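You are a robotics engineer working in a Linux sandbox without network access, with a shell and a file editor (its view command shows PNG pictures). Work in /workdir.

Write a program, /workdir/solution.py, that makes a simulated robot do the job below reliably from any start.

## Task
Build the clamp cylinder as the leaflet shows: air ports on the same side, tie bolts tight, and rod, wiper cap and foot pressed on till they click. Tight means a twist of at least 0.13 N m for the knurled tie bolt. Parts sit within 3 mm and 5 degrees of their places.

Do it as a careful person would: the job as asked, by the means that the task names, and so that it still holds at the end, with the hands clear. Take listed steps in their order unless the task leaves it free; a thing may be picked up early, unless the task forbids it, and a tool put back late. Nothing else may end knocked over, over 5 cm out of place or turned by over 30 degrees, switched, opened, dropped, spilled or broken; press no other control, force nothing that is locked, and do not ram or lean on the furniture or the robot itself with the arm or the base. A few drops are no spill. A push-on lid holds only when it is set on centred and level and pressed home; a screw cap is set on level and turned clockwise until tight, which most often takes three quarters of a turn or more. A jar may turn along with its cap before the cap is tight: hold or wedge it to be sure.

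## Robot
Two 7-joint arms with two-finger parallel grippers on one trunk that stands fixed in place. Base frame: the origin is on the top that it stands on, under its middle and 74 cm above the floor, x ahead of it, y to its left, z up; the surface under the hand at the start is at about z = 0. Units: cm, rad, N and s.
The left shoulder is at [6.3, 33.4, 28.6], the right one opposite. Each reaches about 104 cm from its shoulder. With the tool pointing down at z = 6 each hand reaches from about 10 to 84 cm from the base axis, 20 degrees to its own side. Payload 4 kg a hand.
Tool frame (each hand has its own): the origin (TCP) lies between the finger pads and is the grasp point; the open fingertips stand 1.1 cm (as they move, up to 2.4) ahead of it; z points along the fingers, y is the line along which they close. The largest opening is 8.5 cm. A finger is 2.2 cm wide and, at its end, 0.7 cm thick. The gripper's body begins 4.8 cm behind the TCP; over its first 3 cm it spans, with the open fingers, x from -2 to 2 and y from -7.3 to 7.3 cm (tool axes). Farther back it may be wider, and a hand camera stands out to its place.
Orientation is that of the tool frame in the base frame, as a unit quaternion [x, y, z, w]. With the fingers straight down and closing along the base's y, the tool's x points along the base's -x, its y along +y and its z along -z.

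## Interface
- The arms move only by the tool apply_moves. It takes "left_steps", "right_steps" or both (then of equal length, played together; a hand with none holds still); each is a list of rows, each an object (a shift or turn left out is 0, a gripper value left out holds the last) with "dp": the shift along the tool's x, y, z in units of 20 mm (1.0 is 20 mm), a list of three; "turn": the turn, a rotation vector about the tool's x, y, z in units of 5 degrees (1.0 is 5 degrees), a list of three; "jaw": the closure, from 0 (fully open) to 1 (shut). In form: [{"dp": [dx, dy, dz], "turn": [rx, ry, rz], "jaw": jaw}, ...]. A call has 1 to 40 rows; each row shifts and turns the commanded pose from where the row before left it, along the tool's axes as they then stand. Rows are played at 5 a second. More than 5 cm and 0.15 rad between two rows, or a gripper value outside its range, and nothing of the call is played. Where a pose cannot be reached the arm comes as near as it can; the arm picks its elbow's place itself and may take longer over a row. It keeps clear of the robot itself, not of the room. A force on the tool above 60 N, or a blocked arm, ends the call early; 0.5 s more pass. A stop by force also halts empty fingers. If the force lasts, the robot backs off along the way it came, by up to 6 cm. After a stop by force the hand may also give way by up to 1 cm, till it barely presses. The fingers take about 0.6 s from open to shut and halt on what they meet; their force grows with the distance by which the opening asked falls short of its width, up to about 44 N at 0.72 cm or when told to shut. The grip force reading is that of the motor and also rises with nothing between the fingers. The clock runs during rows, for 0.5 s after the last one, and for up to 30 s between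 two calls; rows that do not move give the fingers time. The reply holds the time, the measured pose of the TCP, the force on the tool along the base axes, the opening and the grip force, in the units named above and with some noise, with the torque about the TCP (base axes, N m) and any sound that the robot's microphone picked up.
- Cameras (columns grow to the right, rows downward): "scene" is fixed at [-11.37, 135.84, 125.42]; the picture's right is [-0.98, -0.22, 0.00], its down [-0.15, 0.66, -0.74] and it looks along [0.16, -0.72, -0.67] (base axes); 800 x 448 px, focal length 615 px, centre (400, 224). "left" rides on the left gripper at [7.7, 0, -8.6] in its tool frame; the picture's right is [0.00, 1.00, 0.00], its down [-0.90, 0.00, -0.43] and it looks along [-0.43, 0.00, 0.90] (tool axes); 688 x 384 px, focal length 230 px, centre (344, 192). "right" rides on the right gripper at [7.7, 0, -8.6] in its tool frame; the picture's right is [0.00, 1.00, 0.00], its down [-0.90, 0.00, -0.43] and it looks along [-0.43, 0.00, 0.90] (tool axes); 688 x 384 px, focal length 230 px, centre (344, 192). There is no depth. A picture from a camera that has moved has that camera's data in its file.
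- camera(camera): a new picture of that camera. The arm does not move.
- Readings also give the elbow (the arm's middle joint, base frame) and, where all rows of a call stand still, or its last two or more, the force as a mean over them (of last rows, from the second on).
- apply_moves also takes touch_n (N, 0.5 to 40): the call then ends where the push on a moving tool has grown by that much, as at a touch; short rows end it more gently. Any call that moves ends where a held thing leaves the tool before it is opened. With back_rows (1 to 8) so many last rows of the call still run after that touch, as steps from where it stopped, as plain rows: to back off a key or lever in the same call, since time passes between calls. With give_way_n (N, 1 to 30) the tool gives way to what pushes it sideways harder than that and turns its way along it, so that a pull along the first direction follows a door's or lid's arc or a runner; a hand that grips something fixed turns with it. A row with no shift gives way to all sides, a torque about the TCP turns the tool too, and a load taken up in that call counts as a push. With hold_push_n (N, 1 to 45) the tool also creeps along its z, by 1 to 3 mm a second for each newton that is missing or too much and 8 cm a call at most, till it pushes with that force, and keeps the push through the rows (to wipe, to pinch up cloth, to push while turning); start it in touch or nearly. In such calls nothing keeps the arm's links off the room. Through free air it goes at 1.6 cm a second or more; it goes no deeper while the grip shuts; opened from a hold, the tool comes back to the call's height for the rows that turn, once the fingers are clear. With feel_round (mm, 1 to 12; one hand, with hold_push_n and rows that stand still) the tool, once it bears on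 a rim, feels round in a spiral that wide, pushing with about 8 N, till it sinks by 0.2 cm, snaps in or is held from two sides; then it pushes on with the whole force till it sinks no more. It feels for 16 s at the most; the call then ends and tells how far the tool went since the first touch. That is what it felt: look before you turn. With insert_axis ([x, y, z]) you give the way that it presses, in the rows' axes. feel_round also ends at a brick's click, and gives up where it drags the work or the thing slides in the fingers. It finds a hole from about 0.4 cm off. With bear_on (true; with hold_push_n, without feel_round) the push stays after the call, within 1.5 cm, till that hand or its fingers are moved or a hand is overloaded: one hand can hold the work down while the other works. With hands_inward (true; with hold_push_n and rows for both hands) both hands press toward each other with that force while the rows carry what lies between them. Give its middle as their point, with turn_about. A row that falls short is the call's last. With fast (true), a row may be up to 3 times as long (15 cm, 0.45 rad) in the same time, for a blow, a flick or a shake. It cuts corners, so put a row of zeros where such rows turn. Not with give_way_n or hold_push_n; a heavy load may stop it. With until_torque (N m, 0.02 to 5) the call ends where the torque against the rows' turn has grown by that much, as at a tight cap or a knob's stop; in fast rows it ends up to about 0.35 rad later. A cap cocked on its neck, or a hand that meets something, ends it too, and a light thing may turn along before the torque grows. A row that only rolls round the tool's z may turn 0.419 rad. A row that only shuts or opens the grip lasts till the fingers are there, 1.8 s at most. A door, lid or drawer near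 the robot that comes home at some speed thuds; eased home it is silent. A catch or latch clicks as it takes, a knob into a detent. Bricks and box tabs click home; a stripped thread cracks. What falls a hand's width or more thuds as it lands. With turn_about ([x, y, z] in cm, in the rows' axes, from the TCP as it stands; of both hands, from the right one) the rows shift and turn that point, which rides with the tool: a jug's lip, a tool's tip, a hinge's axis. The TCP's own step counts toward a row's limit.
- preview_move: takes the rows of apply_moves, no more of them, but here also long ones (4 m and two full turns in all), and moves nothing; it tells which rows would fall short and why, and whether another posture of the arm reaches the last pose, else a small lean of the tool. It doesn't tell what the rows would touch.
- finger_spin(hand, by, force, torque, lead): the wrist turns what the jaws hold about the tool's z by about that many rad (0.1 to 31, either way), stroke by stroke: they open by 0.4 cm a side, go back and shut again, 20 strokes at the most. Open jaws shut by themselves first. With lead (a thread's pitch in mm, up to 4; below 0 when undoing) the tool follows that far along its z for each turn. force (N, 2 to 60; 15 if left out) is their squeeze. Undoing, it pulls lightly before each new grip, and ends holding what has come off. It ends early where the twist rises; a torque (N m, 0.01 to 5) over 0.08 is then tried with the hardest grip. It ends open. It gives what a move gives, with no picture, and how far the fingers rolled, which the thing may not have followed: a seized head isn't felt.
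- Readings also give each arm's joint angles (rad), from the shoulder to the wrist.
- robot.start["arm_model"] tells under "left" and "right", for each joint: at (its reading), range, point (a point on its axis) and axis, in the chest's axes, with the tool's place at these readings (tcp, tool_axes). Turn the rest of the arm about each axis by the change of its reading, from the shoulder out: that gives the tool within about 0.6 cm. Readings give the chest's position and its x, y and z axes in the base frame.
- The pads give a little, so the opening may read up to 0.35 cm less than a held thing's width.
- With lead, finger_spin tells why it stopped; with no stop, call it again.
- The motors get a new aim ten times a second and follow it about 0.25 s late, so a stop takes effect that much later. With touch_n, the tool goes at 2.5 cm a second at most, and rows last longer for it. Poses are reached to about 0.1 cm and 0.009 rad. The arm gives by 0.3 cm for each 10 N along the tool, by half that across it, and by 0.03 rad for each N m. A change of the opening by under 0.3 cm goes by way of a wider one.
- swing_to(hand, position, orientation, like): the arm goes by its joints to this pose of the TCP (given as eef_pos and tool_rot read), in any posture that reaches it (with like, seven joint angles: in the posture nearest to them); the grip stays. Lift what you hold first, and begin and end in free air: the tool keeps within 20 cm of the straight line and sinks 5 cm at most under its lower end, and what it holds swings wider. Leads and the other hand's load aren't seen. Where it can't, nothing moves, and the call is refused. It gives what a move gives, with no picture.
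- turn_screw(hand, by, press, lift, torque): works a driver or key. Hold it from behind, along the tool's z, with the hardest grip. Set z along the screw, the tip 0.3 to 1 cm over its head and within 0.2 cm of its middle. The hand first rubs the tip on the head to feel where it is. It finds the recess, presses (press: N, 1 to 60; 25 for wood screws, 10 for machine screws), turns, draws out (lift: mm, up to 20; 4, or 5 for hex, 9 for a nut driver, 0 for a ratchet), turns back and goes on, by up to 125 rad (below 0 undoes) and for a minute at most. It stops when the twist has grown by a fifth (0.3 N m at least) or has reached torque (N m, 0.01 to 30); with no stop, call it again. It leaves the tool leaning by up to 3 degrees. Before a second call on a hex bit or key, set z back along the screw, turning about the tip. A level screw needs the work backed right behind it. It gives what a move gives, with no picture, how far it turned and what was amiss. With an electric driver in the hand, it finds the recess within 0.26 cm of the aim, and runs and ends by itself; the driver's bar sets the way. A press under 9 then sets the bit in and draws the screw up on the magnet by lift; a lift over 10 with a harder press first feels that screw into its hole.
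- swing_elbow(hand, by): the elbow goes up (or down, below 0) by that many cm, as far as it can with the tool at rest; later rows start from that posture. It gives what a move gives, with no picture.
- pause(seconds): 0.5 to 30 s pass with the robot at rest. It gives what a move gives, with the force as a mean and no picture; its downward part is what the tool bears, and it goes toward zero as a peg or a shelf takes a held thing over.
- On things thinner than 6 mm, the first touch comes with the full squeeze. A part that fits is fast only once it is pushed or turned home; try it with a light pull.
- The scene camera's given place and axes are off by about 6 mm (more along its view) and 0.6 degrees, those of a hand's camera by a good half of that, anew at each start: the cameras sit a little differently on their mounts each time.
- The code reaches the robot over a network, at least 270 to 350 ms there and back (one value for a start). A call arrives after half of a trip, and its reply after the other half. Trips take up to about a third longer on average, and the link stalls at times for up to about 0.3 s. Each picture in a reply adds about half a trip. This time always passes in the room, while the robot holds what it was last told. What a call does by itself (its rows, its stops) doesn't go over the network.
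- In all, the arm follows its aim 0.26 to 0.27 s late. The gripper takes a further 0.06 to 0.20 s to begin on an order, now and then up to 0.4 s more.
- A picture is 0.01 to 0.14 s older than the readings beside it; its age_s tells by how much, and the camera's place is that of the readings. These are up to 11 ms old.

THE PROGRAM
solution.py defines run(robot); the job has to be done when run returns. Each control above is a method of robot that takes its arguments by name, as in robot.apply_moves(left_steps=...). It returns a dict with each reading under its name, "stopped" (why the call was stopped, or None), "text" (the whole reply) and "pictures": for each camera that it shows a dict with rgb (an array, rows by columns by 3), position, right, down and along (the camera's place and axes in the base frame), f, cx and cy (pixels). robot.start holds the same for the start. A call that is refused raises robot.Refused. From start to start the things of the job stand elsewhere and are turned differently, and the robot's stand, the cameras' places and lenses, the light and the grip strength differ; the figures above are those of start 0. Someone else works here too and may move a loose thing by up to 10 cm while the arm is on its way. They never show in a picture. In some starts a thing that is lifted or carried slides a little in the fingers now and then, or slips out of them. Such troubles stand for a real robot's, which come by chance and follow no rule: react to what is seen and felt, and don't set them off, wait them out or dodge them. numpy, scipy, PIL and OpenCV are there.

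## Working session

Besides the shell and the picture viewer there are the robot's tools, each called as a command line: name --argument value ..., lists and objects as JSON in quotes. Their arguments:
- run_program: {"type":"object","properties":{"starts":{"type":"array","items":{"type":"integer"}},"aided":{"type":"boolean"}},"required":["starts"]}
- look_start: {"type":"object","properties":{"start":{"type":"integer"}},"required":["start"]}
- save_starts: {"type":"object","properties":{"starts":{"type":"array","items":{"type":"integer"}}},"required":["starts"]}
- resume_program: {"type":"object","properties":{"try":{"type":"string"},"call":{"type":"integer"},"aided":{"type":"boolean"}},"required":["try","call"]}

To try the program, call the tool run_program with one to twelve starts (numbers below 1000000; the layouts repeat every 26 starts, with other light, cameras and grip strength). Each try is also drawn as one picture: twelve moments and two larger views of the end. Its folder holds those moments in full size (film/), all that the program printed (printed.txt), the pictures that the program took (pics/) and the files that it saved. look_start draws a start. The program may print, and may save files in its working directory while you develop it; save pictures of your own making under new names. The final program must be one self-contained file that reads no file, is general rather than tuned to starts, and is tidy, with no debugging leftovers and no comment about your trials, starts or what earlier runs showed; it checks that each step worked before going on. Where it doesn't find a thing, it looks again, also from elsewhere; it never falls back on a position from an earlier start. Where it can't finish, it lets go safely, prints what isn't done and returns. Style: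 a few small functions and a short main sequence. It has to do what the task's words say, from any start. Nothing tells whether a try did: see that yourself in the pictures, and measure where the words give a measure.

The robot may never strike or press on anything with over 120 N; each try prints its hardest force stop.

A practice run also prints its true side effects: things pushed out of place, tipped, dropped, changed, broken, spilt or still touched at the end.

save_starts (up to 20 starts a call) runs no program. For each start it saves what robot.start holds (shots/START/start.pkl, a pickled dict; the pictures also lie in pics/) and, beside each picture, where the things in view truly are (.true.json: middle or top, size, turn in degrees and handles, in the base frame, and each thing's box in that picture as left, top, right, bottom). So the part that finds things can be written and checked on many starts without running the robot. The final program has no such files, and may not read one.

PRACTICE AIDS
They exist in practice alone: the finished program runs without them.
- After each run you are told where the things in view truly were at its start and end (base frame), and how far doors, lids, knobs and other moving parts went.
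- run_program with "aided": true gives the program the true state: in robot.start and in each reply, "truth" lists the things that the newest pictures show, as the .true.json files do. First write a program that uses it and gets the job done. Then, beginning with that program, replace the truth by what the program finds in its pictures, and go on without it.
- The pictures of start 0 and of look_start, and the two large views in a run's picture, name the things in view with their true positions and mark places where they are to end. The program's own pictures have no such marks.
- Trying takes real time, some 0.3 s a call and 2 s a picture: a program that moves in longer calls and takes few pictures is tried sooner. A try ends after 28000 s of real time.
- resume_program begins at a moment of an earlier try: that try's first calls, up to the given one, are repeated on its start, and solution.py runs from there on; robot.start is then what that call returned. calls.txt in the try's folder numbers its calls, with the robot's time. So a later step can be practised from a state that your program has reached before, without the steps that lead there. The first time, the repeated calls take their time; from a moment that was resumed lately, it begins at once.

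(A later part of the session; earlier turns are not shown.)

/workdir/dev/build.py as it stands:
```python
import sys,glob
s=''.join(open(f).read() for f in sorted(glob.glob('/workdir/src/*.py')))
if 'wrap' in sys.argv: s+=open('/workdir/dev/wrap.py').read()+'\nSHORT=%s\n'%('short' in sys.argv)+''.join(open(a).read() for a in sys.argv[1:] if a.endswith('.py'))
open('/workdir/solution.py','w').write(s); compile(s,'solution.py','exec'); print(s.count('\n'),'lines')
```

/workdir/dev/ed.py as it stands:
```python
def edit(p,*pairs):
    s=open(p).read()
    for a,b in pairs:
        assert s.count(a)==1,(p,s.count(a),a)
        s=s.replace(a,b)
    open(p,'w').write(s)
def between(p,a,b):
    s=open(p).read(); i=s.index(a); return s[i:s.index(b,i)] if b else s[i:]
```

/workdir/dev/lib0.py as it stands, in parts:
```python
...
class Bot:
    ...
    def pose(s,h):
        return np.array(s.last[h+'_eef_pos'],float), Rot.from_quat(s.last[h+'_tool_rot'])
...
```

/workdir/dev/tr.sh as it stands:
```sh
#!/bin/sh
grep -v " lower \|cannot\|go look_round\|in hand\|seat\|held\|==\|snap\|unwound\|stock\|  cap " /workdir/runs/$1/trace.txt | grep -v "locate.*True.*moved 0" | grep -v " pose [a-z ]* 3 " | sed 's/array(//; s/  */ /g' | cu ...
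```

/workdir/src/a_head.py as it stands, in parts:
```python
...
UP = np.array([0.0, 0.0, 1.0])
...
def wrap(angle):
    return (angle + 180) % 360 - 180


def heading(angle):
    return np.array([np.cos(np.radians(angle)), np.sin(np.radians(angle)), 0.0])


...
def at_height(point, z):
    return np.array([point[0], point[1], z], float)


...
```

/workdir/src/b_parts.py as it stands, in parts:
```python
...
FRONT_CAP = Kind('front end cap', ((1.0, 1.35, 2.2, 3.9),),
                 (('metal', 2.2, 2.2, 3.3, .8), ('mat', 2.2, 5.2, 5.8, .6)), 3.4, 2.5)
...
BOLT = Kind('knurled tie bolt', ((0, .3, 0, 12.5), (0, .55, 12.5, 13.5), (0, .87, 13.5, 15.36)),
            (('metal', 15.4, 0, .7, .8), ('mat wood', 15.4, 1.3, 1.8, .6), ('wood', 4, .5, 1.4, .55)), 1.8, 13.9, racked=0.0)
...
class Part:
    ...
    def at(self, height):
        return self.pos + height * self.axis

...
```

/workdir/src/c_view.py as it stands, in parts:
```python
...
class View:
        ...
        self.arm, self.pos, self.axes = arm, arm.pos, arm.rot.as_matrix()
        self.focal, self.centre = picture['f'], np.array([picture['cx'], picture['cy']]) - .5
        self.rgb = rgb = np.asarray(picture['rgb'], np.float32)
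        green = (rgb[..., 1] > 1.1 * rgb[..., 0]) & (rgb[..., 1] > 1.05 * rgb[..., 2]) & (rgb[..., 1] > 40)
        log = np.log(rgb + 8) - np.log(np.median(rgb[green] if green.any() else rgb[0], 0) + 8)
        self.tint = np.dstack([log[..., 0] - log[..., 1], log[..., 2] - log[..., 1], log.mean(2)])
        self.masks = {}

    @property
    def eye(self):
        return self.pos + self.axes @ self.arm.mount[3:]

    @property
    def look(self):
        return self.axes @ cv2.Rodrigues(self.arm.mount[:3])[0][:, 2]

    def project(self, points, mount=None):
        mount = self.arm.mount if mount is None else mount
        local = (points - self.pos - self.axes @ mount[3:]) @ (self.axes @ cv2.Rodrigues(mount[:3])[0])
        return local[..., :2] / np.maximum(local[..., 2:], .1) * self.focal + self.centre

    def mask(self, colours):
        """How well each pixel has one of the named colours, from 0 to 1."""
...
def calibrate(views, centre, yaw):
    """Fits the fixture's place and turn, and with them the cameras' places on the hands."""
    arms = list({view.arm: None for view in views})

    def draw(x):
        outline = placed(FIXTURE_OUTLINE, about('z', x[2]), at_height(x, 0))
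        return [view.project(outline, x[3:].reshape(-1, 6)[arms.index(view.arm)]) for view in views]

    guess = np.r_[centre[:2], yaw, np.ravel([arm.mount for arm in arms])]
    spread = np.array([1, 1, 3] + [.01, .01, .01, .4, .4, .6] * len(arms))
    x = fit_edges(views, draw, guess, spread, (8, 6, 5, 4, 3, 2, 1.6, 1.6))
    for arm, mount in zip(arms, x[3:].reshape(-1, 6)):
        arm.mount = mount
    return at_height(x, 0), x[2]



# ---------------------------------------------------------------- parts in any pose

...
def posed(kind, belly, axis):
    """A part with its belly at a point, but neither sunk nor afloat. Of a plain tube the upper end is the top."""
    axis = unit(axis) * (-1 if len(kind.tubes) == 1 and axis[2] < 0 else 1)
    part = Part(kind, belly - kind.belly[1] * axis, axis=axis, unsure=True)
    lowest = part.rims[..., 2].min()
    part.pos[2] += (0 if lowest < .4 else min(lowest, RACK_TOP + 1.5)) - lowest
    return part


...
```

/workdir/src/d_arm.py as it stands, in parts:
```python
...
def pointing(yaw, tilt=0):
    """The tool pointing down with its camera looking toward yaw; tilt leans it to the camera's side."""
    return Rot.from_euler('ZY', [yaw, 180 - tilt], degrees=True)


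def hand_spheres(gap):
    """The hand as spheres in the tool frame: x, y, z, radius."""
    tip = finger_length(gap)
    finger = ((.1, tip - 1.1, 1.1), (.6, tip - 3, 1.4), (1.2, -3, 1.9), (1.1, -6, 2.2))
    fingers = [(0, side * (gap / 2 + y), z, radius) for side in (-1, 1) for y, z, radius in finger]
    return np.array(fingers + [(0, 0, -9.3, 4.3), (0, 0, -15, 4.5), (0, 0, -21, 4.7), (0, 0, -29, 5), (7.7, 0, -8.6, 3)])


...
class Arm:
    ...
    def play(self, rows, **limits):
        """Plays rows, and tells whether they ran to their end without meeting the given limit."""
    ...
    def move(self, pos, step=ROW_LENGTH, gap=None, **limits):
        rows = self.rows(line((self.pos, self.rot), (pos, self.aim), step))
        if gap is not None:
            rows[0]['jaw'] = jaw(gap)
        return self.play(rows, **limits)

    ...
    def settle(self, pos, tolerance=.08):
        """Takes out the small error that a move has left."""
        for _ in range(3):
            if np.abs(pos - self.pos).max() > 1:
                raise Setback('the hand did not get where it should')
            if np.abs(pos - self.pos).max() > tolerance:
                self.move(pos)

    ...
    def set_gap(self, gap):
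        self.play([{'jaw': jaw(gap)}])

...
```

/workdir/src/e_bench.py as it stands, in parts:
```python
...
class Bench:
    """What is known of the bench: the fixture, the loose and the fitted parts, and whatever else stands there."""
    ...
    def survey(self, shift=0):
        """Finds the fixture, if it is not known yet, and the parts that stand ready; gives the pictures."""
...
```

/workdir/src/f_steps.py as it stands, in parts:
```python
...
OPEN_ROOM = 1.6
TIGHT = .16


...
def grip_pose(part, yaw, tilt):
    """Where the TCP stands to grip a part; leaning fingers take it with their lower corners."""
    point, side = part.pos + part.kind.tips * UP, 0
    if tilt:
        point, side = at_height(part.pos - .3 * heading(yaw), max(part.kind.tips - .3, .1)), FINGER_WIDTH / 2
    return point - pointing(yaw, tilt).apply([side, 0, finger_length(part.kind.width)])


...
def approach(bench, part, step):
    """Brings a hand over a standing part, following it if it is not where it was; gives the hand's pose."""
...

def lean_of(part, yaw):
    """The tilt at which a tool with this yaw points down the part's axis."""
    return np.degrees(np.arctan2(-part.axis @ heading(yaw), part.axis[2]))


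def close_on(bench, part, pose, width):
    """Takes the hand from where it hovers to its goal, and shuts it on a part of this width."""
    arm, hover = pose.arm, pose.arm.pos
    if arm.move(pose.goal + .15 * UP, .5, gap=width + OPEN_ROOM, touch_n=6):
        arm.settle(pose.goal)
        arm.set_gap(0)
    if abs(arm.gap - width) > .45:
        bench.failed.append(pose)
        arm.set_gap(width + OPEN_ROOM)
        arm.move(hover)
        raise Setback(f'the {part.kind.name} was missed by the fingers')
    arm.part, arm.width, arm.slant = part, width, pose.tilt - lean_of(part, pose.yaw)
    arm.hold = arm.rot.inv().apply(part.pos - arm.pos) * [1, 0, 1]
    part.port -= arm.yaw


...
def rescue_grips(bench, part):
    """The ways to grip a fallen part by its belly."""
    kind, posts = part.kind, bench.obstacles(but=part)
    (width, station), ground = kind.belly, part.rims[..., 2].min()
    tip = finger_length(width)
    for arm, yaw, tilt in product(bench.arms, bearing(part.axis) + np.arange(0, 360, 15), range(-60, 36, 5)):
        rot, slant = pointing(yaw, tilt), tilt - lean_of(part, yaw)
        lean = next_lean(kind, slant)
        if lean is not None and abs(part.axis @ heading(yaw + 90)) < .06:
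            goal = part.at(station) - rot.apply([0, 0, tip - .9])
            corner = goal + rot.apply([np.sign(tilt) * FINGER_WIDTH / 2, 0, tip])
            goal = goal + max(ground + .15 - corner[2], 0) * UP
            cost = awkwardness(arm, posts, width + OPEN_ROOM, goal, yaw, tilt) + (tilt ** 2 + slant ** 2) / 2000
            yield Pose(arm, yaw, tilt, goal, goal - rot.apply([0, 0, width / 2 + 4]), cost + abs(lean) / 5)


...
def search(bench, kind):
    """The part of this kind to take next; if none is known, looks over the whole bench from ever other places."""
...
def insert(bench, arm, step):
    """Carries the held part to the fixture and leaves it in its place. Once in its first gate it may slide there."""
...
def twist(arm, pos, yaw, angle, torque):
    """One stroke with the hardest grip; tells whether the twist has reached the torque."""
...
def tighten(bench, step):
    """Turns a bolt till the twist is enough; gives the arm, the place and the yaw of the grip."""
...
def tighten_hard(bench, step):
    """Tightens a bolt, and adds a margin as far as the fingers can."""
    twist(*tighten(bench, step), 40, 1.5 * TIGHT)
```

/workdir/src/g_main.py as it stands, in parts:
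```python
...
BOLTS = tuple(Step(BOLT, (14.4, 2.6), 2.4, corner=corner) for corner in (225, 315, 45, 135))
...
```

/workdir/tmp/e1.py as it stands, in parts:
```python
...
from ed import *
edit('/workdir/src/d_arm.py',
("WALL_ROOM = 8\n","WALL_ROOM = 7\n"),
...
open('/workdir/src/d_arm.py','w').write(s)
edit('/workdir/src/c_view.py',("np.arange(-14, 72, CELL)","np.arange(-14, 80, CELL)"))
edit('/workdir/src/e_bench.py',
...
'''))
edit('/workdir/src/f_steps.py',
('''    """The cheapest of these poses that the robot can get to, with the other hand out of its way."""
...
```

```bash
cd /workdir && for d in runs/01[5-9]_* runs/02*; do if [ -f $d/trace.txt ]; then echo -n "$d "; grep " held " $d/trace.txt | head -1 | awk '{print $6}'; fi; done 2>/dev/null | tr '\n' ';'; echo; grep -h "twist\|== tighten\|probe" runs/016_start27/trace.txt | cut -c1-150 | head -50
```

```text
runs/015_start16 27.1;runs/015_start19 34.3;runs/015_start21 34.7;runs/015_start22 32.6;runs/015_start4 42.9;runs/015_start9 32.3;runs/016_start16 26.7;runs/016_start26 21.6;runs/016_start27 23.3;runs/016_start29 42.9;runs/017_start5 43.9;runs/017_start6 26.0;runs/018_start17 28.2;runs/018_start19 33.4;runs/018_start21 34.6;runs/018_start24 40.6;runs/019_start12 32.1;runs/019_start15 33.2;runs/019_start18 34.7;runs/019_start7 28.8;runs/020_start10 26.8;runs/020_start2 22.2;runs/020_start7 28.7;runs/020_start8 23.2;
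 1061.1 == tighten 225
 1098.8   twist 0.16 True turned 85 TRUE d=[0.05 0.05] z=[1.8, 17.2] yaw=-136.0 tilt=0
 1098.8 == tighten 45
 1135.7   twist 0.16 True turned 30 TRUE d=[-0.05 -0.05] z=[1.8, 17.2] yaw=-102.0 tilt=0
 1135.7 == tighten 315
 1173.2   twist 0.16 True turned 39 TRUE d=[-0.05  0.05] z=[1.8, 17.2] yaw=-67.0 tilt=0
 1173.2 == tighten 135
 1210.6   twist 0.16 True turned 38 TRUE d=[ 0.05 -0.05] z=[1.8, 17.2] yaw=-156.0 tilt=0
 1210.6 == tighten 225
 1239.7   twist 0.16 True turned 19 TRUE d=[0.05 0.05] z=[1.8, 17.2] yaw=-138.0 tilt=0
 1239.7 == tighten 45
 1265.9   twist 0.16 True turned 1 TRUE d=[-0.05 -0.05] z=[1.8, 17.2] yaw=-117.0 tilt=0
 1265.9 == tighten 315
 1281.6   twist 0.16 True turned 16 TRUE d=[-0.05 -0.05] z=[1.8, 17.2] yaw=-67.0 tilt=0
 1281.6 == tighten 135
 1295.3   twist 0.16 True turned 17 TRUE d=[ 0.05 -0.05] z=[1.8, 17.2] yaw=-157.0 tilt=0
 1295.3 == tighten_hard 225
 1311.3   twist 0.16 True turned 18 TRUE d=[0.05 0.05] z=[1.8, 17.2] yaw=-137.0 tilt=0
 1319.3   twist 0.24 False turned 40 TRUE d=[0.05 0.05] z=[1.8, 17.2] yaw=-138.0 tilt=0
 1332.9   spin 0.13 the twist at the wrist rose to the torque asked for 0.02 TRUE d=[0.15 0.05] z=[1.8, 17.2] yaw=-137.0 tilt=0
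 1347.7   spin 0.16 the twist at the wrist rose to the torque asked for 0.02 TRUE d=[0.05 0.05] z=[1.8, 17.2] yaw=-137.0 tilt=0
 1366.5 == tighten_hard 45
 1378.7   twist 0.16 True turned 4 TRUE d=[-0.05 -0.05] z=[1.8, 17.2] yaw=-117.0 tilt=0
 1387.2   twist 0.24 False turned 40 TRUE d=[-0.05 -0.05] z=[1.8, 17.2] yaw=-118.0 tilt=0
 1401.1   spin 0.13 the twist at the wrist rose to the torque asked for 0.02 TRUE d=[-0.05 -0.05] z=[1.8, 17.2] yaw=-118.0 tilt=0
 1416.4   spin 0.16 the twist at the wrist rose to the torque asked for 0.04 TRUE d=[-0.05 -0.05] z=[1.8, 17.2] yaw=-118.0 tilt=0
 1428.5 == tighten_hard 315
 1444.8   twist 0.16 True turned 16 TRUE d=[-0.05  0.05] z=[1.8, 17.2] yaw=-68.0 tilt=0
 1452.5   twist 0.24 False turned 40 TRUE d=[-0.05  0.05] z=[1.8, 17.2] yaw=-70.0 tilt=0
 1466.1   spin 0.13 the twist at the wrist rose to the torque asked for 0.02 TRUE d=[-0.05  0.05] z=[1.8, 17.2] yaw=-67.0 tilt=0
 1480.9   spin 0.16 the twist at the wrist rose to the torque asked for 0.02 TRUE d=[-0.05  0.05] z=[1.8, 17.2] yaw=-68.0 tilt=0
 1492.0 == tighten_hard 135
 1507.4   twist 0.16 True turned 17 TRUE d=[ 0.05 -0.05] z=[1.8, 17.2] yaw=-159.0 tilt=0
 1515.5   twist 0.24 False turned 40 TRUE d=[ 0.05 -0.05] z=[1.8, 17.2] yaw=-161.0 tilt=0
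 1529.2   spin 0.13 the twist at the wrist rose to the torque asked for 0.02 TRUE d=[ 0.05 -0.05] z=[1.8, 17.2] yaw=-159.0 tilt=0
```

```bash
cd /workdir && grep -h "until_torque" runs/016_start27/trace.txt | cut -c1-220 | head -30; tail -8 runs/016_start27/trace.txt | cut -c1-200; ls runs/016_start27; tail -3 runs/016_start29/trace.txt | cut -c1-200
```

```text
 1075.9    play right 19 {'until_torque': 0.16} [33.8   7.73 18.71] -181.7 gap 1.78 22.3 F [1.6, -0.3, 0.7] Mz 0.01  
 1086.5    play right 19 {'until_torque': 0.16} [33.8   7.74 18.65] -181.8 gap 1.8 22.6 F [-0.1, 0.5, 1.2] Mz 0.02  
 1097.6    play right 19 {'until_torque': 0.16} [33.72  7.74 18.77] -171.7 gap 1.76 22.6 F [0.3, 1.0, -0.3] Mz -0.01  stopped in row 18 (right hand): the torque grew by the amount asked; t
 1113.6    play right 19 {'until_torque': 0.16} [28.26  2.27 18.76] -181.9 gap 1.78 22.9 F [-2.6, -2.9, -0.1] Mz 0.03  
 1125.9    play right 19 {'until_torque': 0.16} [28.19  2.24 18.77] -182.1 gap 1.82 22.7 F [-1.5, 0.9, 0.3] Mz 0.05  
 1134.5    play right 19 {'until_torque': 0.16} [28.18  2.26 18.67] -117.3 gap 1.78 22.5 F [-0.1, 1.0, -0.4] Mz -0.04  stopped in row 7 (right hand): the torque grew by the amount asked; th
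 1153.1    play right 19 {'until_torque': 0.16} [28.23  7.85 18.77] -91.9 gap 1.78 22.6 F [-2.3, -1.9, -0.7] Mz -0.02  
 1163.4    play right 19 {'until_torque': 0.16} [28.2   7.73 18.69] -91.9 gap 1.78 22.5 F [0.0, 2.7, -0.6] Mz -0.02  
 1172.0    play right 19 {'until_torque': 0.16} [28.28  7.82 18.66] -36.4 gap 1.77 22.6 F [0.0, -0.1, 0.0] Mz -0.03  stopped in row 9 (right hand): the torque grew by the amount asked; th
 1189.1    play right 19 {'until_torque': 0.16} [33.76  2.18 18.74] -92.3 gap 1.77 23.3 F [0.8, -1.7, 0.3] Mz 0.03  
 1199.6    play right 19 {'until_torque': 0.16} [33.78  2.22 18.73] -91.9 gap 1.8 23.0 F [-0.2, -3.1, 0.3] Mz 0.04  
 1208.8    play right 19 {'until_torque': 0.16} [33.68  2.21 18.71] -34.9 gap 1.75 22.8 F [-0.2, 0.3, 0.2] Mz -0.06  stopped in row 9 (right hand): the torque grew by the amount asked; th
 1230.0    play right 19 {'until_torque': 0.16} [33.79  7.75 18.74] -181.9 gap 1.77 22.5 F [0.5, 0.2, -0.3] Mz 0.11  
 1237.9    play right 19 {'until_torque': 0.16} [33.85  7.79 18.77] -106.6 gap 1.76 23.1 F [-0.6, 0.2, -0.1] Mz -0.04  stopped in row 5 (right hand): the torque grew by the amount asked; th
 1257.5    play right 19 {'until_torque': 0.16} [28.31  2.25 18.63] -181.8 gap 1.81 23.3 F [0.0, -2.0, 3.5] Mz 0.06  
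 1264.5    play right 19 {'until_torque': 0.16} [28.17  2.24 18.8 ] -88.4 gap 1.81 22.6 F [-0.6, 0.2, -0.6] Mz -0.1  stopped in row 2 (right hand): the torque grew by the amount asked; th
 1280.4    play right 19 {'until_torque': 0.16} [28.15  7.74 18.76] -13.4 gap 1.78 22.5 F [-1.4, 0.1, 0.4] Mz -0.04  stopped in row 5 (right hand): the torque grew by the amount asked; th
 1293.9    play right 19 {'until_torque': 0.16} [33.78  2.23 18.71] -14.3 gap 1.76 23.0 F [1.7, 0.7, -1.2] Mz -0.07  stopped in row 4 (right hand): the torque grew by the amount asked; th
 1310.1    play right 19 {'until_torque': 0.16} [33.78  7.84 18.71] -105.3 gap 1.73 22.7 F [-1.4, 0.5, 0.3] Mz -0.12  stopped in row 5 (right hand): the torque grew by the amount asked; th
 1318.1    play right 8 {'until_torque': 0.24} [33.71  7.72 18.67] -154.8 gap 1.77 22.7 F [-1.4, 0.6, 0.2] Mz 0.12  
 1377.2    play right 19 {'until_torque': 0.16} [28.15  2.23 18.76] -90.8 gap 1.79 23.0 F [0.2, 0.0, 0.1] Mz -0.11  stopped in row 3 (right hand): the torque grew by the amount asked; th
 1385.7    play right 8 {'until_torque': 0.24} [28.25  2.27 18.72] -154.8 gap 1.76 23.1 F [-1.4, 0.0, 0.6] Mz 0.1  
 1443.5    play right 19 {'until_torque': 0.16} [28.3   7.82 18.82] -13.6 gap 1.74 23.2 F [-0.9, 0.3, -0.9] Mz -0.07  stopped in row 5 (right hand): the torque grew by the amount asked; th
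 1451.1    play right 8 {'until_torque': 0.24} [28.24  7.72 18.7 ] -64.6 gap 1.79 23.1 F [0.2, -0.3, -0.2] Mz 0.15  
 1506.0    play right 19 {'until_torque': 0.16} [33.68  2.22 18.78] -14.1 gap 1.75 23.0 F [-1.3, -0.4, -0.9] Mz -0.08  stopped in row 4 (right hand): the torque grew by the amount asked; th
 1514.0    play right 8 {'until_torque': 0.24} [33.76  2.25 18.7 ] -64.7 gap 1.82 23.0 F [-1.7, 0.4, 0.4] Mz 0.13  
 1648.9   held right gap 4.16 22.8 hold [ 0.02 -0.    3.75]
 1652.1   in hand -180 z 22.15 err 0 TRUE d=[-0.1  -0.07] z=[22.1, 24.9] yaw=120.0 tilt=1
 1654.3    lower 21.1 -> 21.07 aim [0. 0.] at [0.02 0.06] F [0.2, -0.3, -0.7] 
 1657.1    lower 20.0 -> 20.43 aim [0. 0.] at [-0.04  0.07] F [0.9, -0.3, -0.3] STOP
 1660.5    lower 20.0 -> 19.95 aim [ 0.04 -0.06] at [0.07 0.01] F [-0.6, 0.3, 0.3] 
 1662.7    play right 5 {'touch_n': 5} [30.99  5.01 23.24] -180.2 gap 4.16 22.8 F [0.0, 1.9, -1.7] Mz -0.01 snap stopped in row 5 (right hand): the force on the tool changed by as muc
 1662.7    lower 19.2 -> 19.49 aim [ 0.04 -0.06] at [0.   0.02] F [0.0, 1.9, -1.7] STOP
 1671.8 PRINT done
calls.txt
film
film.png
log2.pkl
pics
printed.txt
solution.py
trace.txt
  784.2    play left 5 {'touch_n': 5} [30.98  9.98 23.26] 89.8 gap 4.11 42.0 F [-0.8, -0.3, -3.3] Mz 0.01 snap stopped in row 5 (left hand): the force on the tool changed by as much
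  784.2    lower 19.2 -> 19.48 aim [0. 0.] at [-0.03 -0.03] F [-0.8, -0.3, -3.3] STOP
  793.8 PRINT done
```

```bash
cd /workdir && for r in 015_start4 015_start9 015_start16 016_start16; do echo $r; grep -h "  twist\|== tighten\| spin" runs/$r/trace.txt | sed 's/TRUE d=\[[^]]*\]//; s/  */ /g; s/z=\[1.8, 17.2\]//; s/tilt=0//; s/the twist at the wrist//' | cut -d' ' -f3- | tr '\n' '|' | cut -c1-1500; echo; done; cat runs/015_start4/printed.txt | tail -5 | cut -c1-300; grep -h "0.24}" runs/015_start{4,9,16}/trace.txt runs/016_start16/trace.txt | cut -c1-150
```

```text
015_start4
== tightened 225 556|== tightened 45 456|== tightened 315 503|== tightened 135 493|== tightened 225 3|== tightened 45 29|== tightened 315 5|== tightened 135 8|

015_start9
== tightened 225 586|== tightened 45 487|== tightened 315 496|== tightened 135 515|== tightened 225 1|== tightened 45 45|== tightened 315 10|== tightened 135 12|

015_start16
== tightened 225 595|== tightened 45 464|== tightened 315 493|== tightened 135 472|== tightened 225 18|== tightened 45 55|== tightened 315 18|== tightened 135 32|

016_start16
== tighten 225|twist 0.16 True turned 20  yaw=-159.0 |== tighten 45|twist 0.16 True turned 12  yaw=5.0 |== tighten 315|twist 0.16 True turned 45  yaw=-96.0 |== tighten 135|twist 0.16 True turned 48  yaw=6.0 |== tighten 225|twist 0.16 True turned 18  yaw=-158.0 |== tighten 45|twist 0.16 True turned 21  yaw=-5.0 |== tighten 315|twist 0.16 True turned 3  yaw=-99.0 |== tighten 135|twist 0.16 True turned 9  yaw=-5.0 |== tighten_hard 225|twist 0.16 True turned 20  yaw=-158.0 |twist 0.24 False turned 40  yaw=-159.0 |spin 0.13  rose to the torque asked for 0.1  yaw=-159.0 |spin 0.16  rose to the torque asked for 0.02  yaw=-158.0 |spin 0.2 None 0.4  yaw=-158.0 |== tighten_hard 45|twist 0.16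 True turned 3  yaw=-9.0 |twist 0.24 False turned 40  yaw=-13.0 |spin 0.13  rose to the torque asked for 0.23  yaw=-13.0 |spin 0.16  rose to the torque asked for 0.23  yaw=-13.0 |spin 0.2 None 0.4  yaw=-14.0 |== tighten_hard 315|twist 0.16 True turned 4  yaw=-100.0 |twist 0.24 False turned 40  yaw=-102.0 |spin 0.13  rose to the torque asked for 0.23  yaw=-102.0 |spin 0.16  rose to the torque asked for 0.23  yaw=-102.0 |spin 0.2  rose to the torque asked for 0.23  yaw=-102.0 |== tighten_hard 135|twist 0.16 True turned 7  yaw=-13.0 |twist 0.24 False turned 40  yaw=-14.0 |spin 0.13  rose to the torque asked for 0.02  yaw=-14.0 |spin 0.16  rose to the torque asked for 0.02  yaw=-14.0 |spin 0.2 None 0.4  yaw=-14.0 |

done
 1381.2    play right 8 {'until_torque': 0.24} [33.81 -7.27 18.7 ] -154.8 gap 1.81 26.3 F [1.1, -1.7, 0.4] Mz 0.11  
 1451.1    play right 8 {'until_torque': 0.24} [ 28.2  -12.74  18.75] -154.9 gap 1.78 26.8 F [0.4, -0.2, 2.5] Mz 0.07  
 1520.6    play right 8 {'until_torque': 0.24} [28.3  -7.28 18.71] -64.9 gap 1.77 26.7 F [-0.8, -0.2, -2.5] Mz 0.07  
 1593.8    play right 8 {'until_torque': 0.24} [ 33.78 -12.76  18.8 ] -64.8 gap 1.8 26.6 F [0.5, -0.7, -0.2] Mz 0.13  
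```

```bash
cd /workdir && python3 - <<'E'
import sys; sys.path.insert(0,'dev')
from ed import edit
edit('src/d_arm.py',
("""    return np.array(fingers + [(0, 0, -9.3, 4.3), (0, 0, -15, 4.5), (0, 0, -21, 4.7), (0, 0, -29, 5), (7.7, 0, -8.6, 3)])
""","""    body = [(0, 0, -9.3, 4.3), (0, 0, -15, 4.5), (0, 0, -21, 4.7), (0, 0, -29, 5)]
    return np.array(fingers + body + [(5.5, -2.5, -17, 2.7), (5.5, 2.5, -17, 2.7), (7.7, 0, -8.6, 3)])
"""))
edit('src/b_parts.py',
("""    @property
    def colours(self):""","""    @property
    def plain(self):
        \"\"\"Whether it is the same from both ends.\"\"\"
        return len(self.tubes) == 1 and self is not FRONT_CAP

    @property
    def colours(self):"""))
edit('src/c_view.py',
("(-1 if len(kind.tubes) == 1 and axis[2] < 0 else 1)","(-1 if kind.plain and axis[2] < 0 else 1)"),
("""    return at_height(x, 0), x[2]



#""","""    return at_height(x, 0), x[2]


#"""))
edit('src/f_steps.py',
('''def lean_of(part, yaw):
    """The tilt at which a tool with this yaw points down the part's axis."""
    return np.degrees(np.arctan2(-part.axis @ heading(yaw), part.axis[2]))
''','''def slant_of(part, yaw, tilt):
    """The tilt at which the hand will hold the part upright, if it grips it in this pose."""
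    slant = tilt - np.degrees(np.arctan2(-part.axis @ heading(yaw), part.axis[2]))
    return wrap(2 * slant) / 2 if part.kind.plain else slant
'''),
("""    arm.part, arm.width, arm.slant = part, width, pose.tilt - lean_of(part, pose.yaw)
""","""    if part.kind.plain and part.axis @ arm.aim.apply(UP) > 0:
        part.pos, part.axis = part.at(part.kind.height), -part.axis
    arm.part, arm.width, arm.slant = part, width, slant_of(part, pose.yaw, pose.tilt)
"""),
("tilt - lean_of(part, yaw)","slant_of(part, yaw, tilt)"))
E
cat > dev/exp_fric.py <<'E'

def run(robot):
    global AIDED
    AIDED = True
    bench = Bench(robot); arm = bench.arms[0]
    import builtins; P = builtins.print
    for thr in (.03, .05, .07, .09):
        out = []
        for k in range(6):
            s = 1 if k % 2 else -1
            arm.aim = pointing(-s * -30); arm.move(arm.pos); y0 = arm.yaw
            ok = arm.play([{'turn': [0, 0, -s * -1]}] * 12, until_torque=thr); out.append('-' if ok else round(abs(wrap(arm.yaw - y0))))
        P('air', thr, out)
    bench.survey()
    part = search(bench, BOLT); pose = approach(bench, part, BOLTS[0]); arm = pose.arm
    goal = grip_pose(part, pose.yaw, 0); F = lambda: arm.readings[arm.side + '_force'][2]
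    for up in (.7, 0):
        arm.move(goal + up * UP, .5, gap=2.8); arm.settle(goal + up * UP); arm.set_gap(0); z0 = arm.pos[2]
        P('grip', up, arm.gap, arm.readings[arm.side + '_gripper_force']); out = []
        for k in range(12):
            arm.play([{'dp': [0, 0, .05]}]); out.append((round(z0 - arm.pos[2], 2), F()))
            if z0 - arm.pos[2] > 1.0: break
        P(out); out = []
        for k in range(3): arm.readings.update(robot.pause(seconds=1)); out.append(F())
        P('creep', out)
        arm.set_gap(2.8)
    out = []
    for thr in (10, 13, 16, 19, 22, 26, 30, 35):
        arm.move(goal + .7 * UP, .5, gap=2.8); arm.set_gap(0); z0 = arm.pos[2]
        ok = arm.play([{'dp': [0, 0, .05]}] * int(7 + thr * .3), touch_n=thr); out.append((thr, 'slip' if ok else 'stop', round(z0 - arm.pos[2], 2), F())); arm.set_gap(2.8)
        if ok: break
    P(out)
    arm.move(arm.pos + 5 * UP)
E
python3 dev/build.py wrap dev/exp_fric.py
```

```text
1756 lines
```

run_program --starts '[26,4]'

```text
start 26: the program ran to its end; ended at 406 s after 239 calls; force stops 0; side effects: none; picture: runs/021_start26/film.png
truly, at the start (base frame, cm): yellow buffer middle [28.1, 36.6, 0.5], turned -99.0 degrees; yellow buffer middle [18.2, 10.2, 0.5], turned 116.0 degrees; piston middle [37.0, -3.5, 4.8], turned -90.0 degrees; blue piston seal middle [29.8, 45.4, 0.4], turned 100.0 degrees; black guide ring middle [13.5, 16.8, 0.4], turned 90.0 degrees; piston plate middle [20.6, 39.9, 0.4], turned 115.0 degrees; cylinder barrel middle [32.8, 28.5, 5.0], turned 105.0 degrees; front end cap middle [48.5, 40.8, 2.0], turned -128.0 degrees; bronze bush middle [41.4, 11.3, 1.6], turned 48.0 degrees; dust boot middle [25.0, -21.7, 1.0], turned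 146.0 degrees; piston rod middle [37.0, -10.3, 10.2], turned -90.0 degrees; red wiper cap middle [29.7, -7.7, 1.0], turned -17.0 degrees; clamp foot middle [2.5, -15.5, 1.4], turned -13.0 degrees; knurled tie bolt middle [37.0, -15.5, 7.7], turned -90.0 degrees; knurled tie bolt middle [37.0, -20.3, 7.7], turned -90.0 degrees; knurled tie bolt middle [37.0, -25.1, 7.7], turned -90.0 degrees
truly, at the end (base frame, cm): yellow buffer middle [28.1, 36.6, 0.5], turned -99.0 degrees; yellow buffer middle [18.2, 10.2, 0.5], turned 116.0 degrees; piston middle [37.0, -3.5, 4.8], turned -90.0 degrees; blue piston seal middle [29.8, 45.4, 0.4], turned 100.0 degrees; black guide ring middle [13.5, 16.8, 0.4], turned 90.0 degrees; piston plate middle [20.6, 39.9, 0.4], turned 115.0 degrees; cylinder barrel middle [32.8, 28.5, 5.0], turned 105.0 degrees; front end cap middle [48.5, 40.8, 2.0], turned -128.0 degrees; bronze bush middle [41.4, 11.3, 1.6], turned 48.0 degrees; dust boot middle [25.0, -21.7, 1.0], turned 146.0 degrees; piston rod middle [37.0, -10.3, 10.2], turned -90.0 degrees; red wiper cap middle [29.7, -7.7, 1.0], turned -17.0 degrees; clamp foot middle [2.5, -15.5, 1.4], turned -13.0 degrees; knurled tie bolt middle [37.1, -15.4, 7.7], turned -95.0 degrees; knurled tie bolt middle [37.0, -20.3, 7.7], turned -90.0 degrees; knurled tie bolt middle [37.0, -25.1, 7.7], turned -90.0 degrees
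air 0.03 ['-', '-', '-', '-', '-', '-']
air 0.05 ['-', '-', '-', '-', '-', '-']
air 0.07 ['-', '-', '-', '-', '-', '-']
air 0.09 ['-', '-', '-', '-', '-', '-']
grip 0.7 1.79 21.6
[(np.float64(-0.02), 2.0), (np.float64(-0.01), 2.2), (np.float64(-0.01), 4.5), (np.float64(0.0), 7.1), (np.float64(0.0), 9.0), (np.float64(0.0), 9.9), (np.float64(-0.01), 12.2), (np.float64(-0.01), 14.8), (np.float64(0.09), 14.8), (np.float64(0.23), 13.8), (np.float64(0.34), 14.5), (np.float64(0.39), 14.1)]
creep [14.0, 13.3, 12.8]
grip 0 1.73 21.7
[(np.float64(0.0), 2.5), (np.float64(0.0), 4.3), (np.float64(0.02), 6.8), (np.float64(0.02), 8.6), (np.float64(0.03), 10.8), (np.float64(0.03), 13.1), (np.float64(0.04), 15.3), (np.float64(0.11), 16.1), (np.float64(0.16), 16.9), (np.float64(0.2), 16.4), (np.float64(0.35), 16.2), (np.float64(0.37), 16.5)]
creep [17.0, 17.7, 16.3]
[(10, 'stop', np.float64(0.06), 0.1), (13, 'stop', np.float64(0.0), 0.9), (16, 'stop', np.float64(0.04), 0.8), (19, 'slip', np.float64(0.46), 14.5)]

start 4: the program crashed; ended at 388 s after 222 calls; force stops 0; side effects: none; picture: runs/021_start4/film.png
truly, at the start (base frame, cm): yellow buffer middle [21.4, 34.3, 0.5], turned -32.0 degrees; yellow buffer middle [18.3, 23.1, 0.5], turned -82.0 degrees; piston middle [37.0, 6.5, 4.8], turned -90.0 degrees; blue piston seal middle [34.2, 52.7, 0.4], turned -52.0 degrees; black guide ring middle [16.4, 42.2, 0.4], turned 40.0 degrees; piston plate middle [2.4, 43.9, 0.4], turned 36.0 degrees; cylinder barrel middle [39.9, 24.9, 5.0], turned -50.0 degrees; front end cap middle [37.5, 41.1, 2.0], turned -92.0 degrees; bronze bush middle [41.8, 33.1, 1.6], turned 116.0 degrees; dust boot middle [23.2, 6.7, 1.0], turned 56.0 degrees; piston rod middle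 [37.0, -0.3, 10.2], turned -90.0 degrees; red wiper cap middle [23.2, -13.7, 1.0], turned 119.0 degrees; clamp foot middle [30.7, -26.2, 1.4], turned 47.0 degrees; knurled tie bolt middle [37.0, -5.5, 7.7], turned -90.0 degrees; knurled tie bolt middle [37.0, -10.3, 7.7], turned -90.0 degrees; knurled tie bolt middle [37.0, -15.1, 7.7], turned -90.0 degrees
truly, at the end (base frame, cm): yellow buffer middle [21.4, 34.3, 0.5], turned -32.0 degrees; yellow buffer middle [18.3, 23.1, 0.5], turned -82.0 degrees; piston middle [37.0, 6.5, 4.8], turned -90.0 degrees; blue piston seal middle [34.2, 52.7, 0.4], turned -52.0 degrees; black guide ring middle [16.4, 42.2, 0.4], turned 40.0 degrees; piston plate middle [2.4, 43.9, 0.4], turned 36.0 degrees; cylinder barrel middle [39.9, 24.9, 5.0], turned -50.0 degrees; front end cap middle [37.5, 41.1, 2.0], turned -92.0 degrees; bronze bush middle [41.8, 33.1, 1.6], turned 116.0 degrees; dust boot middle [23.2, 6.7, 1.0], turned 56.0 degrees; piston rod middle [37.0, -0.3, 10.2], turned -90.0 degrees; red wiper cap middle [23.2, -13.7, 1.0], turned 119.0 degrees; clamp foot middle [30.7, -26.2, 1.4], turned 47.0 degrees; knurled tie bolt middle [37.1, -5.6, 7.7], turned -90.0 degrees; knurled tie bolt middle [37.0, -10.3, 7.7], turned -90.0 degrees; knurled tie bolt middle [37.0, -15.1, 7.7], turned -90.0 degrees
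air 0.03 ['-', '-', '-', '-', '-', '-']
air 0.05 ['-', '-', '-', '-', '-', '-']
air 0.07 ['-', '-', '-', '-', '-', '-']
air 0.09 ['-', '-', '-', '-', '-', '-']
grip 0.7 1.75 42.5
[(np.float64(0.02), 2.7), (np.float64(0.02), 2.2), (np.float64(0.02), 4.5), (np.float64(0.02), 5.8), (np.float64(0.02), 7.3), (np.float64(0.0), 8.5), (np.float64(0.01), 11.2), (np.float64(0.01), 12.2), (np.float64(0.01), 13.6), (np.float64(0.02), 17.2), (np.float64(0.02), 16.9), (np.float64(0.01), 18.0)]
creep [18.3, 18.0, 17.9]
Traceback (most recent call last):
  File "solution.py", line 1741, in run
    arm.move(goal + up * UP, .5, gap=2.8); arm.settle(goal + up * UP); arm.set_gap(0); z0 = arm.pos[2]
                                           ~~~~~~~~~~^^^^^^^^^^^^^^^^
  File "solution.py", line 750, in settle
    raise Setback('the hand did not get where it should')
<run_path>.Setback: the hand did not get where it should
```

```bash
cd /workdir && python3 - <<'E'
import sys; sys.path.insert(0,'dev')
from ed import edit
edit('src/f_steps.py',
("TIGHT = .16\n","TIGHT, FIRM = .14, .19\n"),
('''    """Tightens a bolt, and adds a margin as far as the fingers can."""
    twist(*tighten(bench, step), 40, 1.5 * TIGHT)
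''','''    """Tightens a bolt, and adds a margin by short strokes with a deeper grip, as far as the fingers can."""
    arm, pos, yaw = tighten(bench, step)
    arm.aim = pointing(yaw)
    arm.move(pos)
    for _ in range(2):
        if twist(arm, pos - .8 * UP, yaw, 40, FIRM):
            break
'''))
E
python3 dev/build.py wrap
```

```text
1728 lines
```

run_program --starts '[114,115,117,118]'

```text
start 114: the program ran to its end; ended at 1541 s after 768 calls; force stops 0; side effects: none; picture: runs/022_start114/film.png
truly, at the start (base frame, cm): yellow buffer middle [13.4, 22.7, 0.5], turned 109.0 degrees; yellow buffer middle [41.2, 17.0, 0.5], turned -3.0 degrees; piston middle [37.0, -3.5, 4.8], turned -90.0 degrees; blue piston seal middle [50.3, 37.0, 0.4], turned -178.0 degrees; black guide ring middle [18.9, 15.0, 0.4], turned -71.0 degrees; piston plate middle [22.9, 43.8, 0.4], turned -8.0 degrees; cylinder barrel middle [41.1, 31.5, 5.0], turned -7.0 degrees; front end cap middle [31.8, 62.5, 2.0], turned 161.0 degrees; bronze bush middle [21.4, -6.0, 1.6], turned 131.0 degrees; dust boot middle [47.8, -36.7, 1.0], turned -130.0 degrees; piston rod middle [37.0, -10.3, 10.2], turned -90.0 degrees; red wiper cap middle [24.1, -22.4, 1.0], turned -117.0 degrees; clamp foot middle [26.9, -13.2, 1.4], turned -166.0 degrees; knurled tie bolt middle [37.0, -15.5, 7.7], turned -90.0 degrees; knurled tie bolt middle [37.0, -20.3, 7.7], turned -90.0 degrees; knurled tie bolt middle [37.0, -25.1, 7.7], turned -90.0 degrees
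truly, at the end (base frame, cm): cylinder barrel middle [31.0, 10.0, 7.6], turned -64.0 degrees; front end cap middle [30.4, 10.0, 14.2], turned -90.0 degrees; bronze bush middle [30.9, 10.0, 15.3], turned 165.0 degrees; dust boot middle [47.8, -36.7, 1.0], turned -130.0 degrees; piston rod middle [30.9, 10.0, 13.1], turned -84.0 degrees; red wiper cap middle [27.1, -29.3, 1.0], turned -58.0 degrees; clamp foot middle [26.8, -12.8, 1.4], turned 133.0 degrees; knurled tie bolt middle [33.8, 12.8, 9.5], turned 79.0 degrees; knurled tie bolt middle [28.2, 12.8, 9.6], turned 152.0 degrees; knurled tie bolt middle [29.3, -22.1, 0.6], turned 143.0 degrees; knurled tie bolt middle [37.0, -29.9, 7.7], turned -90.0 degrees
the knurled tie bolt slipped out of the fingers
the knurled tie bolt was missed by the fingers
the knurled tie bolt was missed by the fingers
the knurled tie bolt was missed by the fingers
the knurled tie bolt was missed by the fingers
the knurled tie bolt was missed by the fingers
stopped, as the knurled tie bolt was missed by the fingers; not done: fit the knurled tie bolt, tighten the tie bolts, fit the red wiper cap, fit the dust boot, fit the clamp foot

start 115: the program ran to its end; ended at 834 s after 686 calls; force stops 0; side effects: none; picture: runs/022_start115/film.png
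truly, at the start (base frame, cm): yellow buffer middle [24.3, -2.1, 0.5], turned 27.0 degrees; yellow buffer middle [19.4, 14.1, 0.5], turned 179.0 degrees; piston middle [37.0, -3.5, 4.8], turned -90.0 degrees; blue piston seal middle [38.3, 50.9, 0.4], turned -103.0 degrees; black guide ring middle [12.5, 20.8, 0.4], turned 174.0 degrees; piston plate middle [19.3, 35.6, 0.4], turned -174.0 degrees; cylinder barrel middle [31.5, 25.9, 5.0], turned 60.0 degrees; bronze bush middle [17.5, 3.7, 1.6], turned -11.0 degrees; dust boot middle [11.9, -16.4, 1.0], turned -33.0 degrees; piston rod middle [37.0, -10.3, 10.2], turned -90.0 degrees; red wiper cap middle [4.8, -16.2, 1.0], turned 158.0 degrees; clamp foot middle [34.3, -40.2, 1.4], turned -131.0 degrees; knurled tie bolt middle [37.0, -15.5, 7.7], turned -90.0 degrees; knurled tie bolt middle [37.0, -20.3, 7.7], turned -90.0 degrees; knurled tie bolt middle [37.0, -25.1, 7.7], turned -90.0 degrees; knurled tie bolt middle [37.0, -29.9, 7.7], turned -90.0 degrees
truly, at the end (base frame, cm): yellow buffer middle [24.3, -2.1, 0.5], turned 27.0 degrees; yellow buffer middle [31.0, 10.0, 3.1], turned 129.0 degrees; piston middle [31.1, 10.0, 4.4], turned -91.0 degrees; blue piston seal middle [31.0, 9.9, 4.8], turned -159.0 degrees; black guide ring middle [31.0, 9.9, 5.6], turned -157.0 degrees; piston plate middle [11.3, 34.5, 0.4], turned -174.0 degrees; cylinder barrel middle [31.5, 25.9, 5.0], turned 60.0 degrees; front end cap middle [9.2, 43.7, 2.0], turned 180.0 degrees; bronze bush middle [17.5, 3.7, 1.6], turned -11.0 degrees; dust boot middle [11.9, -16.4, 1.0], turned -33.0 degrees; piston rod middle [37.0, -10.3, 10.2], turned -90.0 degrees; red wiper cap middle [4.8, -16.2, 1.0], turned 158.0 degrees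; clamp foot middle [34.3, -40.2, 1.4], turned -131.0 degrees; knurled tie bolt middle [37.0, -15.5, 7.7], turned -90.0 degrees; knurled tie bolt middle [37.0, -20.3, 7.7], turned -90.0 degrees; knurled tie bolt middle [37.0, -25.1, 7.7], turned -90.0 degrees
the piston plate was missed by the fingers
a place is out of reach
a place is out of reach
a place is out of reach
a place is out of reach
a place is out of reach
stopped, as a place is out of reach; not done: fit the piston plate, fit the piston rod, fit the yellow buffer, fit the cylinder barrel, fit the front end cap, fit the bronze bush, fit the knurled tie bolt, tighten the tie bolts, fit the red wiper cap, fit the dust boot, fit the clamp foot

start 117: the program ran to its end; ended at 2683 s after 1582 calls; force stops 0; side effects: none; picture: runs/022_start117/film.png
truly, at the start (base frame, cm): yellow buffer middle [28.5, 29.8, 0.5], turned 145.0 degrees; yellow buffer middle [18.4, -10.4, 0.5], turned -25.0 degrees; piston middle [32.0, -8.5, 4.8], turned -90.0 degrees; blue piston seal middle [37.7, 34.4, 0.4], turned 22.0 degrees; black guide ring middle [23.6, 46.8, 0.4], turned -154.0 degrees; piston plate middle [31.3, 18.8, 0.4], turned -20.0 degrees; cylinder barrel middle [18.9, 25.3, 5.0], turned -171.0 degrees; front end cap middle [8.1, 44.3, 2.0], turned -107.0 degrees; bronze bush middle [17.7, -26.1, 1.6], turned 73.0 degrees; dust boot middle [43.6, -24.0, 1.0], turned -14.0 degrees; piston rod middle [32.0, -15.3, 10.2], turned -90.0 degrees; red wiper cap middle [13.4, 10.9, 1.0], turned 49.0 degrees; clamp foot middle [21.4, -33.9, 1.4], turned 40.0 degrees; knurled tie bolt middle [32.0, -20.5, 7.7], turned -90.0 degrees; knurled tie bolt middle [32.0, -25.3, 7.7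], turned -90.0 degrees; knurled tie bolt middle [32.0, -30.1, 7.7], turned -90.0 degrees
truly, at the end (base frame, cm): cylinder barrel middle [26.0, 4.9, 7.6], turned -179.0 degrees; front end cap middle [25.4, 4.9, 14.2], turned -90.0 degrees; bronze bush middle [26.0, 4.9, 15.3], turned 79.0 degrees; dust boot middle [43.6, -24.0, 1.0], turned -14.0 degrees; piston rod middle [26.0, 4.9, 13.1], turned -50.0 degrees; red wiper cap middle [13.4, 10.9, 1.0], turned 49.0 degrees; clamp foot middle [21.4, -33.9, 1.4], turned 40.0 degrees; knurled tie bolt middle [28.8, 7.7, 9.6], turned 168.0 degrees; knurled tie bolt middle [23.2, 7.8, 9.6], turned -147.0 degrees; knurled tie bolt middle [24.8, 0.4, 8.6], turned -87.0 degrees; knurled tie bolt middle [23.2, 2.2, 9.6], turned 170.0 degrees
the knurled tie bolt slipped out of the fingers
a place is out of reach
the knurled tie bolt is not to be seen
the knurled tie bolt is not to be seen
the knurled tie bolt is not to be seen
the knurled tie bolt is not to be seen
the knurled tie bolt is not to be seen
the knurled tie bolt is not to be seen
the knurled tie bolt is not to be seen
stopped, as the knurled tie bolt is not to be seen; not done: fit the knurled tie bolt, tighten the tie bolts, fit the red wiper cap, fit the dust boot, fit the clamp foot

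start 118: the program ran to its end; ended at 1639 s after 787 calls; force stops 0; side effects: none; picture: runs/022_start118/film.png
truly, at the start (base frame, cm): yellow buffer middle [17.9, 4.0, 0.5], turned 167.0 degrees; yellow buffer middle [36.3, 23.6, 0.5], turned 111.0 degrees; piston middle [37.0, -3.5, 4.8], turned -90.0 degrees; blue piston seal middle [35.7, 36.3, 0.4], turned -146.0 degrees; black guide ring middle [11.5, 46.5, 0.4], turned -9.0 degrees; piston plate middle [28.5, 22.4, 0.4], turned -72.0 degrees; cylinder barrel middle [16.8, 31.3, 5.0], turned -161.0 degrees; front end cap middle [36.4, 55.5, 2.0], turned -129.0 degrees; bronze bush middle [44.7, -20.7, 1.6], turned -54.0 degrees; dust boot middle [17.9, -12.6, 1.0], turned -34.0 degrees; piston rod middle [37.0, -10.3, 10.2], turned -90.0 degrees; red wiper cap middle [41.3, 12.5, 1.0], turned -51.0 degrees; clamp foot middle [28.9, -38.0, 1.4], turned -170.0 degrees; knurled tie bolt middle [37.0, -15.5, 7.7], turned -90.0 degrees; knurled tie bolt middle [37.0, -20.3, 7.7], turned -90.0 degrees; knurled tie bolt middle [37.0, -25.1, 7.7], turned -90.0 degrees
truly, at the end (base frame, cm): cylinder barrel middle [31.0, 10.0, 7.6], turned -153.0 degrees; front end cap middle [30.4, 10.0, 14.1], turned -90.0 degrees; dust boot middle [31.0, 10.0, 18.3], turned -35.0 degrees; piston rod middle [31.0, 10.0, 13.1], turned -85.0 degrees; red wiper cap middle [31.0, 10.0, 16.4], turned -99.0 degrees; clamp foot middle [31.0, 10.0, 20.9], turned -74.0 degrees; knurled tie bolt middle [33.8, 12.8, 9.5], turned -138.0 degrees; knurled tie bolt middle [28.2, 12.8, 9.5], turned -68.0 degrees; knurled tie bolt middle [28.2, 7.2, 9.5], turned -125.0 degrees; knurled tie bolt middle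 [33.8, 7.2, 9.5], turned 8.0 degrees
done
```

```bash
cd /workdir; dev/tr.sh 022_start114 200 | tail -30; echo; dev/tr.sh 022_start115 200 | tail -22; echo; dev/tr.sh 022_start117 200 | tail -24
```

```text
 952.9 TRAVEL FAILED right [28.21 7.21 32.22] 224.96 0 at [ 36.9 -25.28 22.45] -120 [0.403, 0.124, 0.187, 2.018, -0.031, 1.002, 0.84]
 952.9 PRINT the knurled tie bolt slipped out of the fingers
 1041.4 MISS 1.74 [([0.2, 0.3, 1.6], 3.38, [-0.5, -0.2, 1.6])]
 1041.4 PRINT the knurled tie bolt was missed by the fingers
 1146.0 MISS 1.74 [([0.3, 0.3, 1.6], 3.4, [0.5, -0.3, 1.0])]
 1146.0 PRINT the knurled tie bolt was missed by the fingers
 1264.6 MISS 1.74 [([0.4, 0.5, 1.5], 3.41, [0.3, -0.4, 1.7])]
 1264.6 PRINT the knurled tie bolt was missed by the fingers
 1380.3 elbow room right 52 swung 19 [ 38. 39. 4. 117. 9. 58. -169.]
 1386.6 MISS 1.74 [([0.7, 0.7, 1.5], 3.39, [-0.1, 0.4, 0.2])]
 1386.6 PRINT the knurled tie bolt was missed by the fingers
 1525.0 MISS 1.74 [([-0.1, -0.2, 1.7], 3.31, [-0.6, 0.0, 0.9])]
 1525.0 PRINT the knurled tie bolt was missed by the fingers
 1527.7 PRINT stopped, as the knurled tie bolt was missed by the fingers; not done: fit the knurled tie bolt, tighten the tie bolts, fit the red wiper cap, fit the dust boot, fit the clamp foot

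 345.1 MISS 4.86 [([0.0, -0.0, -0.0], 6.38, None), ([0.1, 0.1, 0.2], 0.01, None)]
 345.1 PRINT the piston plate was missed by the fingers
 436.3 PRINT a place is out of reach
 532.1 PRINT a place is out of reach
 634.7 PRINT a place is out of reach
 733.1 PRINT a place is out of reach
 829.2 PRINT a place is out of reach
 831.3 PRINT stopped, as a place is out of reach; not done: fit the piston plate, fit the piston rod, fit the yellow buffer, fit the cylinder barrel, fit the front end cap, fit the bronze bush, fit th

 968.7 play right 1 {} [23.31 2.31 34.87] -134.8 gap 2.88 0.1 F [0.3, -0.4, 0.4] Mz 0.02 thud 
 968.7 TRAVEL FAILED right [23.24 2.24 32.26] 225.01 0 at [23.31 2.31 34.87] -135 [1.026, 0.199, -0.11, 1.503, 0.024, 1.442, -0.349]
 968.7 PRINT the knurled tie bolt slipped out of the fingers
 1096.6 PRINT a place is out of reach
 1162.3 PRINT the knurled tie bolt is not to be seen
 1587.6 PRINT the knurled tie bolt is not to be seen
 1806.0 PRINT the knurled tie bolt is not to be seen
 2018.8 PRINT the knurled tie bolt is not to be seen
 2229.6 PRINT the knurled tie bolt is not to be seen
 2449.8 PRINT the knurled tie bolt is not to be seen
 2667.1 PRINT the knurled tie bolt is not to be seen
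 2678.5 PRINT stopped, as the knurled tie bolt is not to be seen; not done: fit the knurled tie bolt, tighten the tie bolts, fit the red wiper cap, fit the dust boot, fit the clamp foot
```

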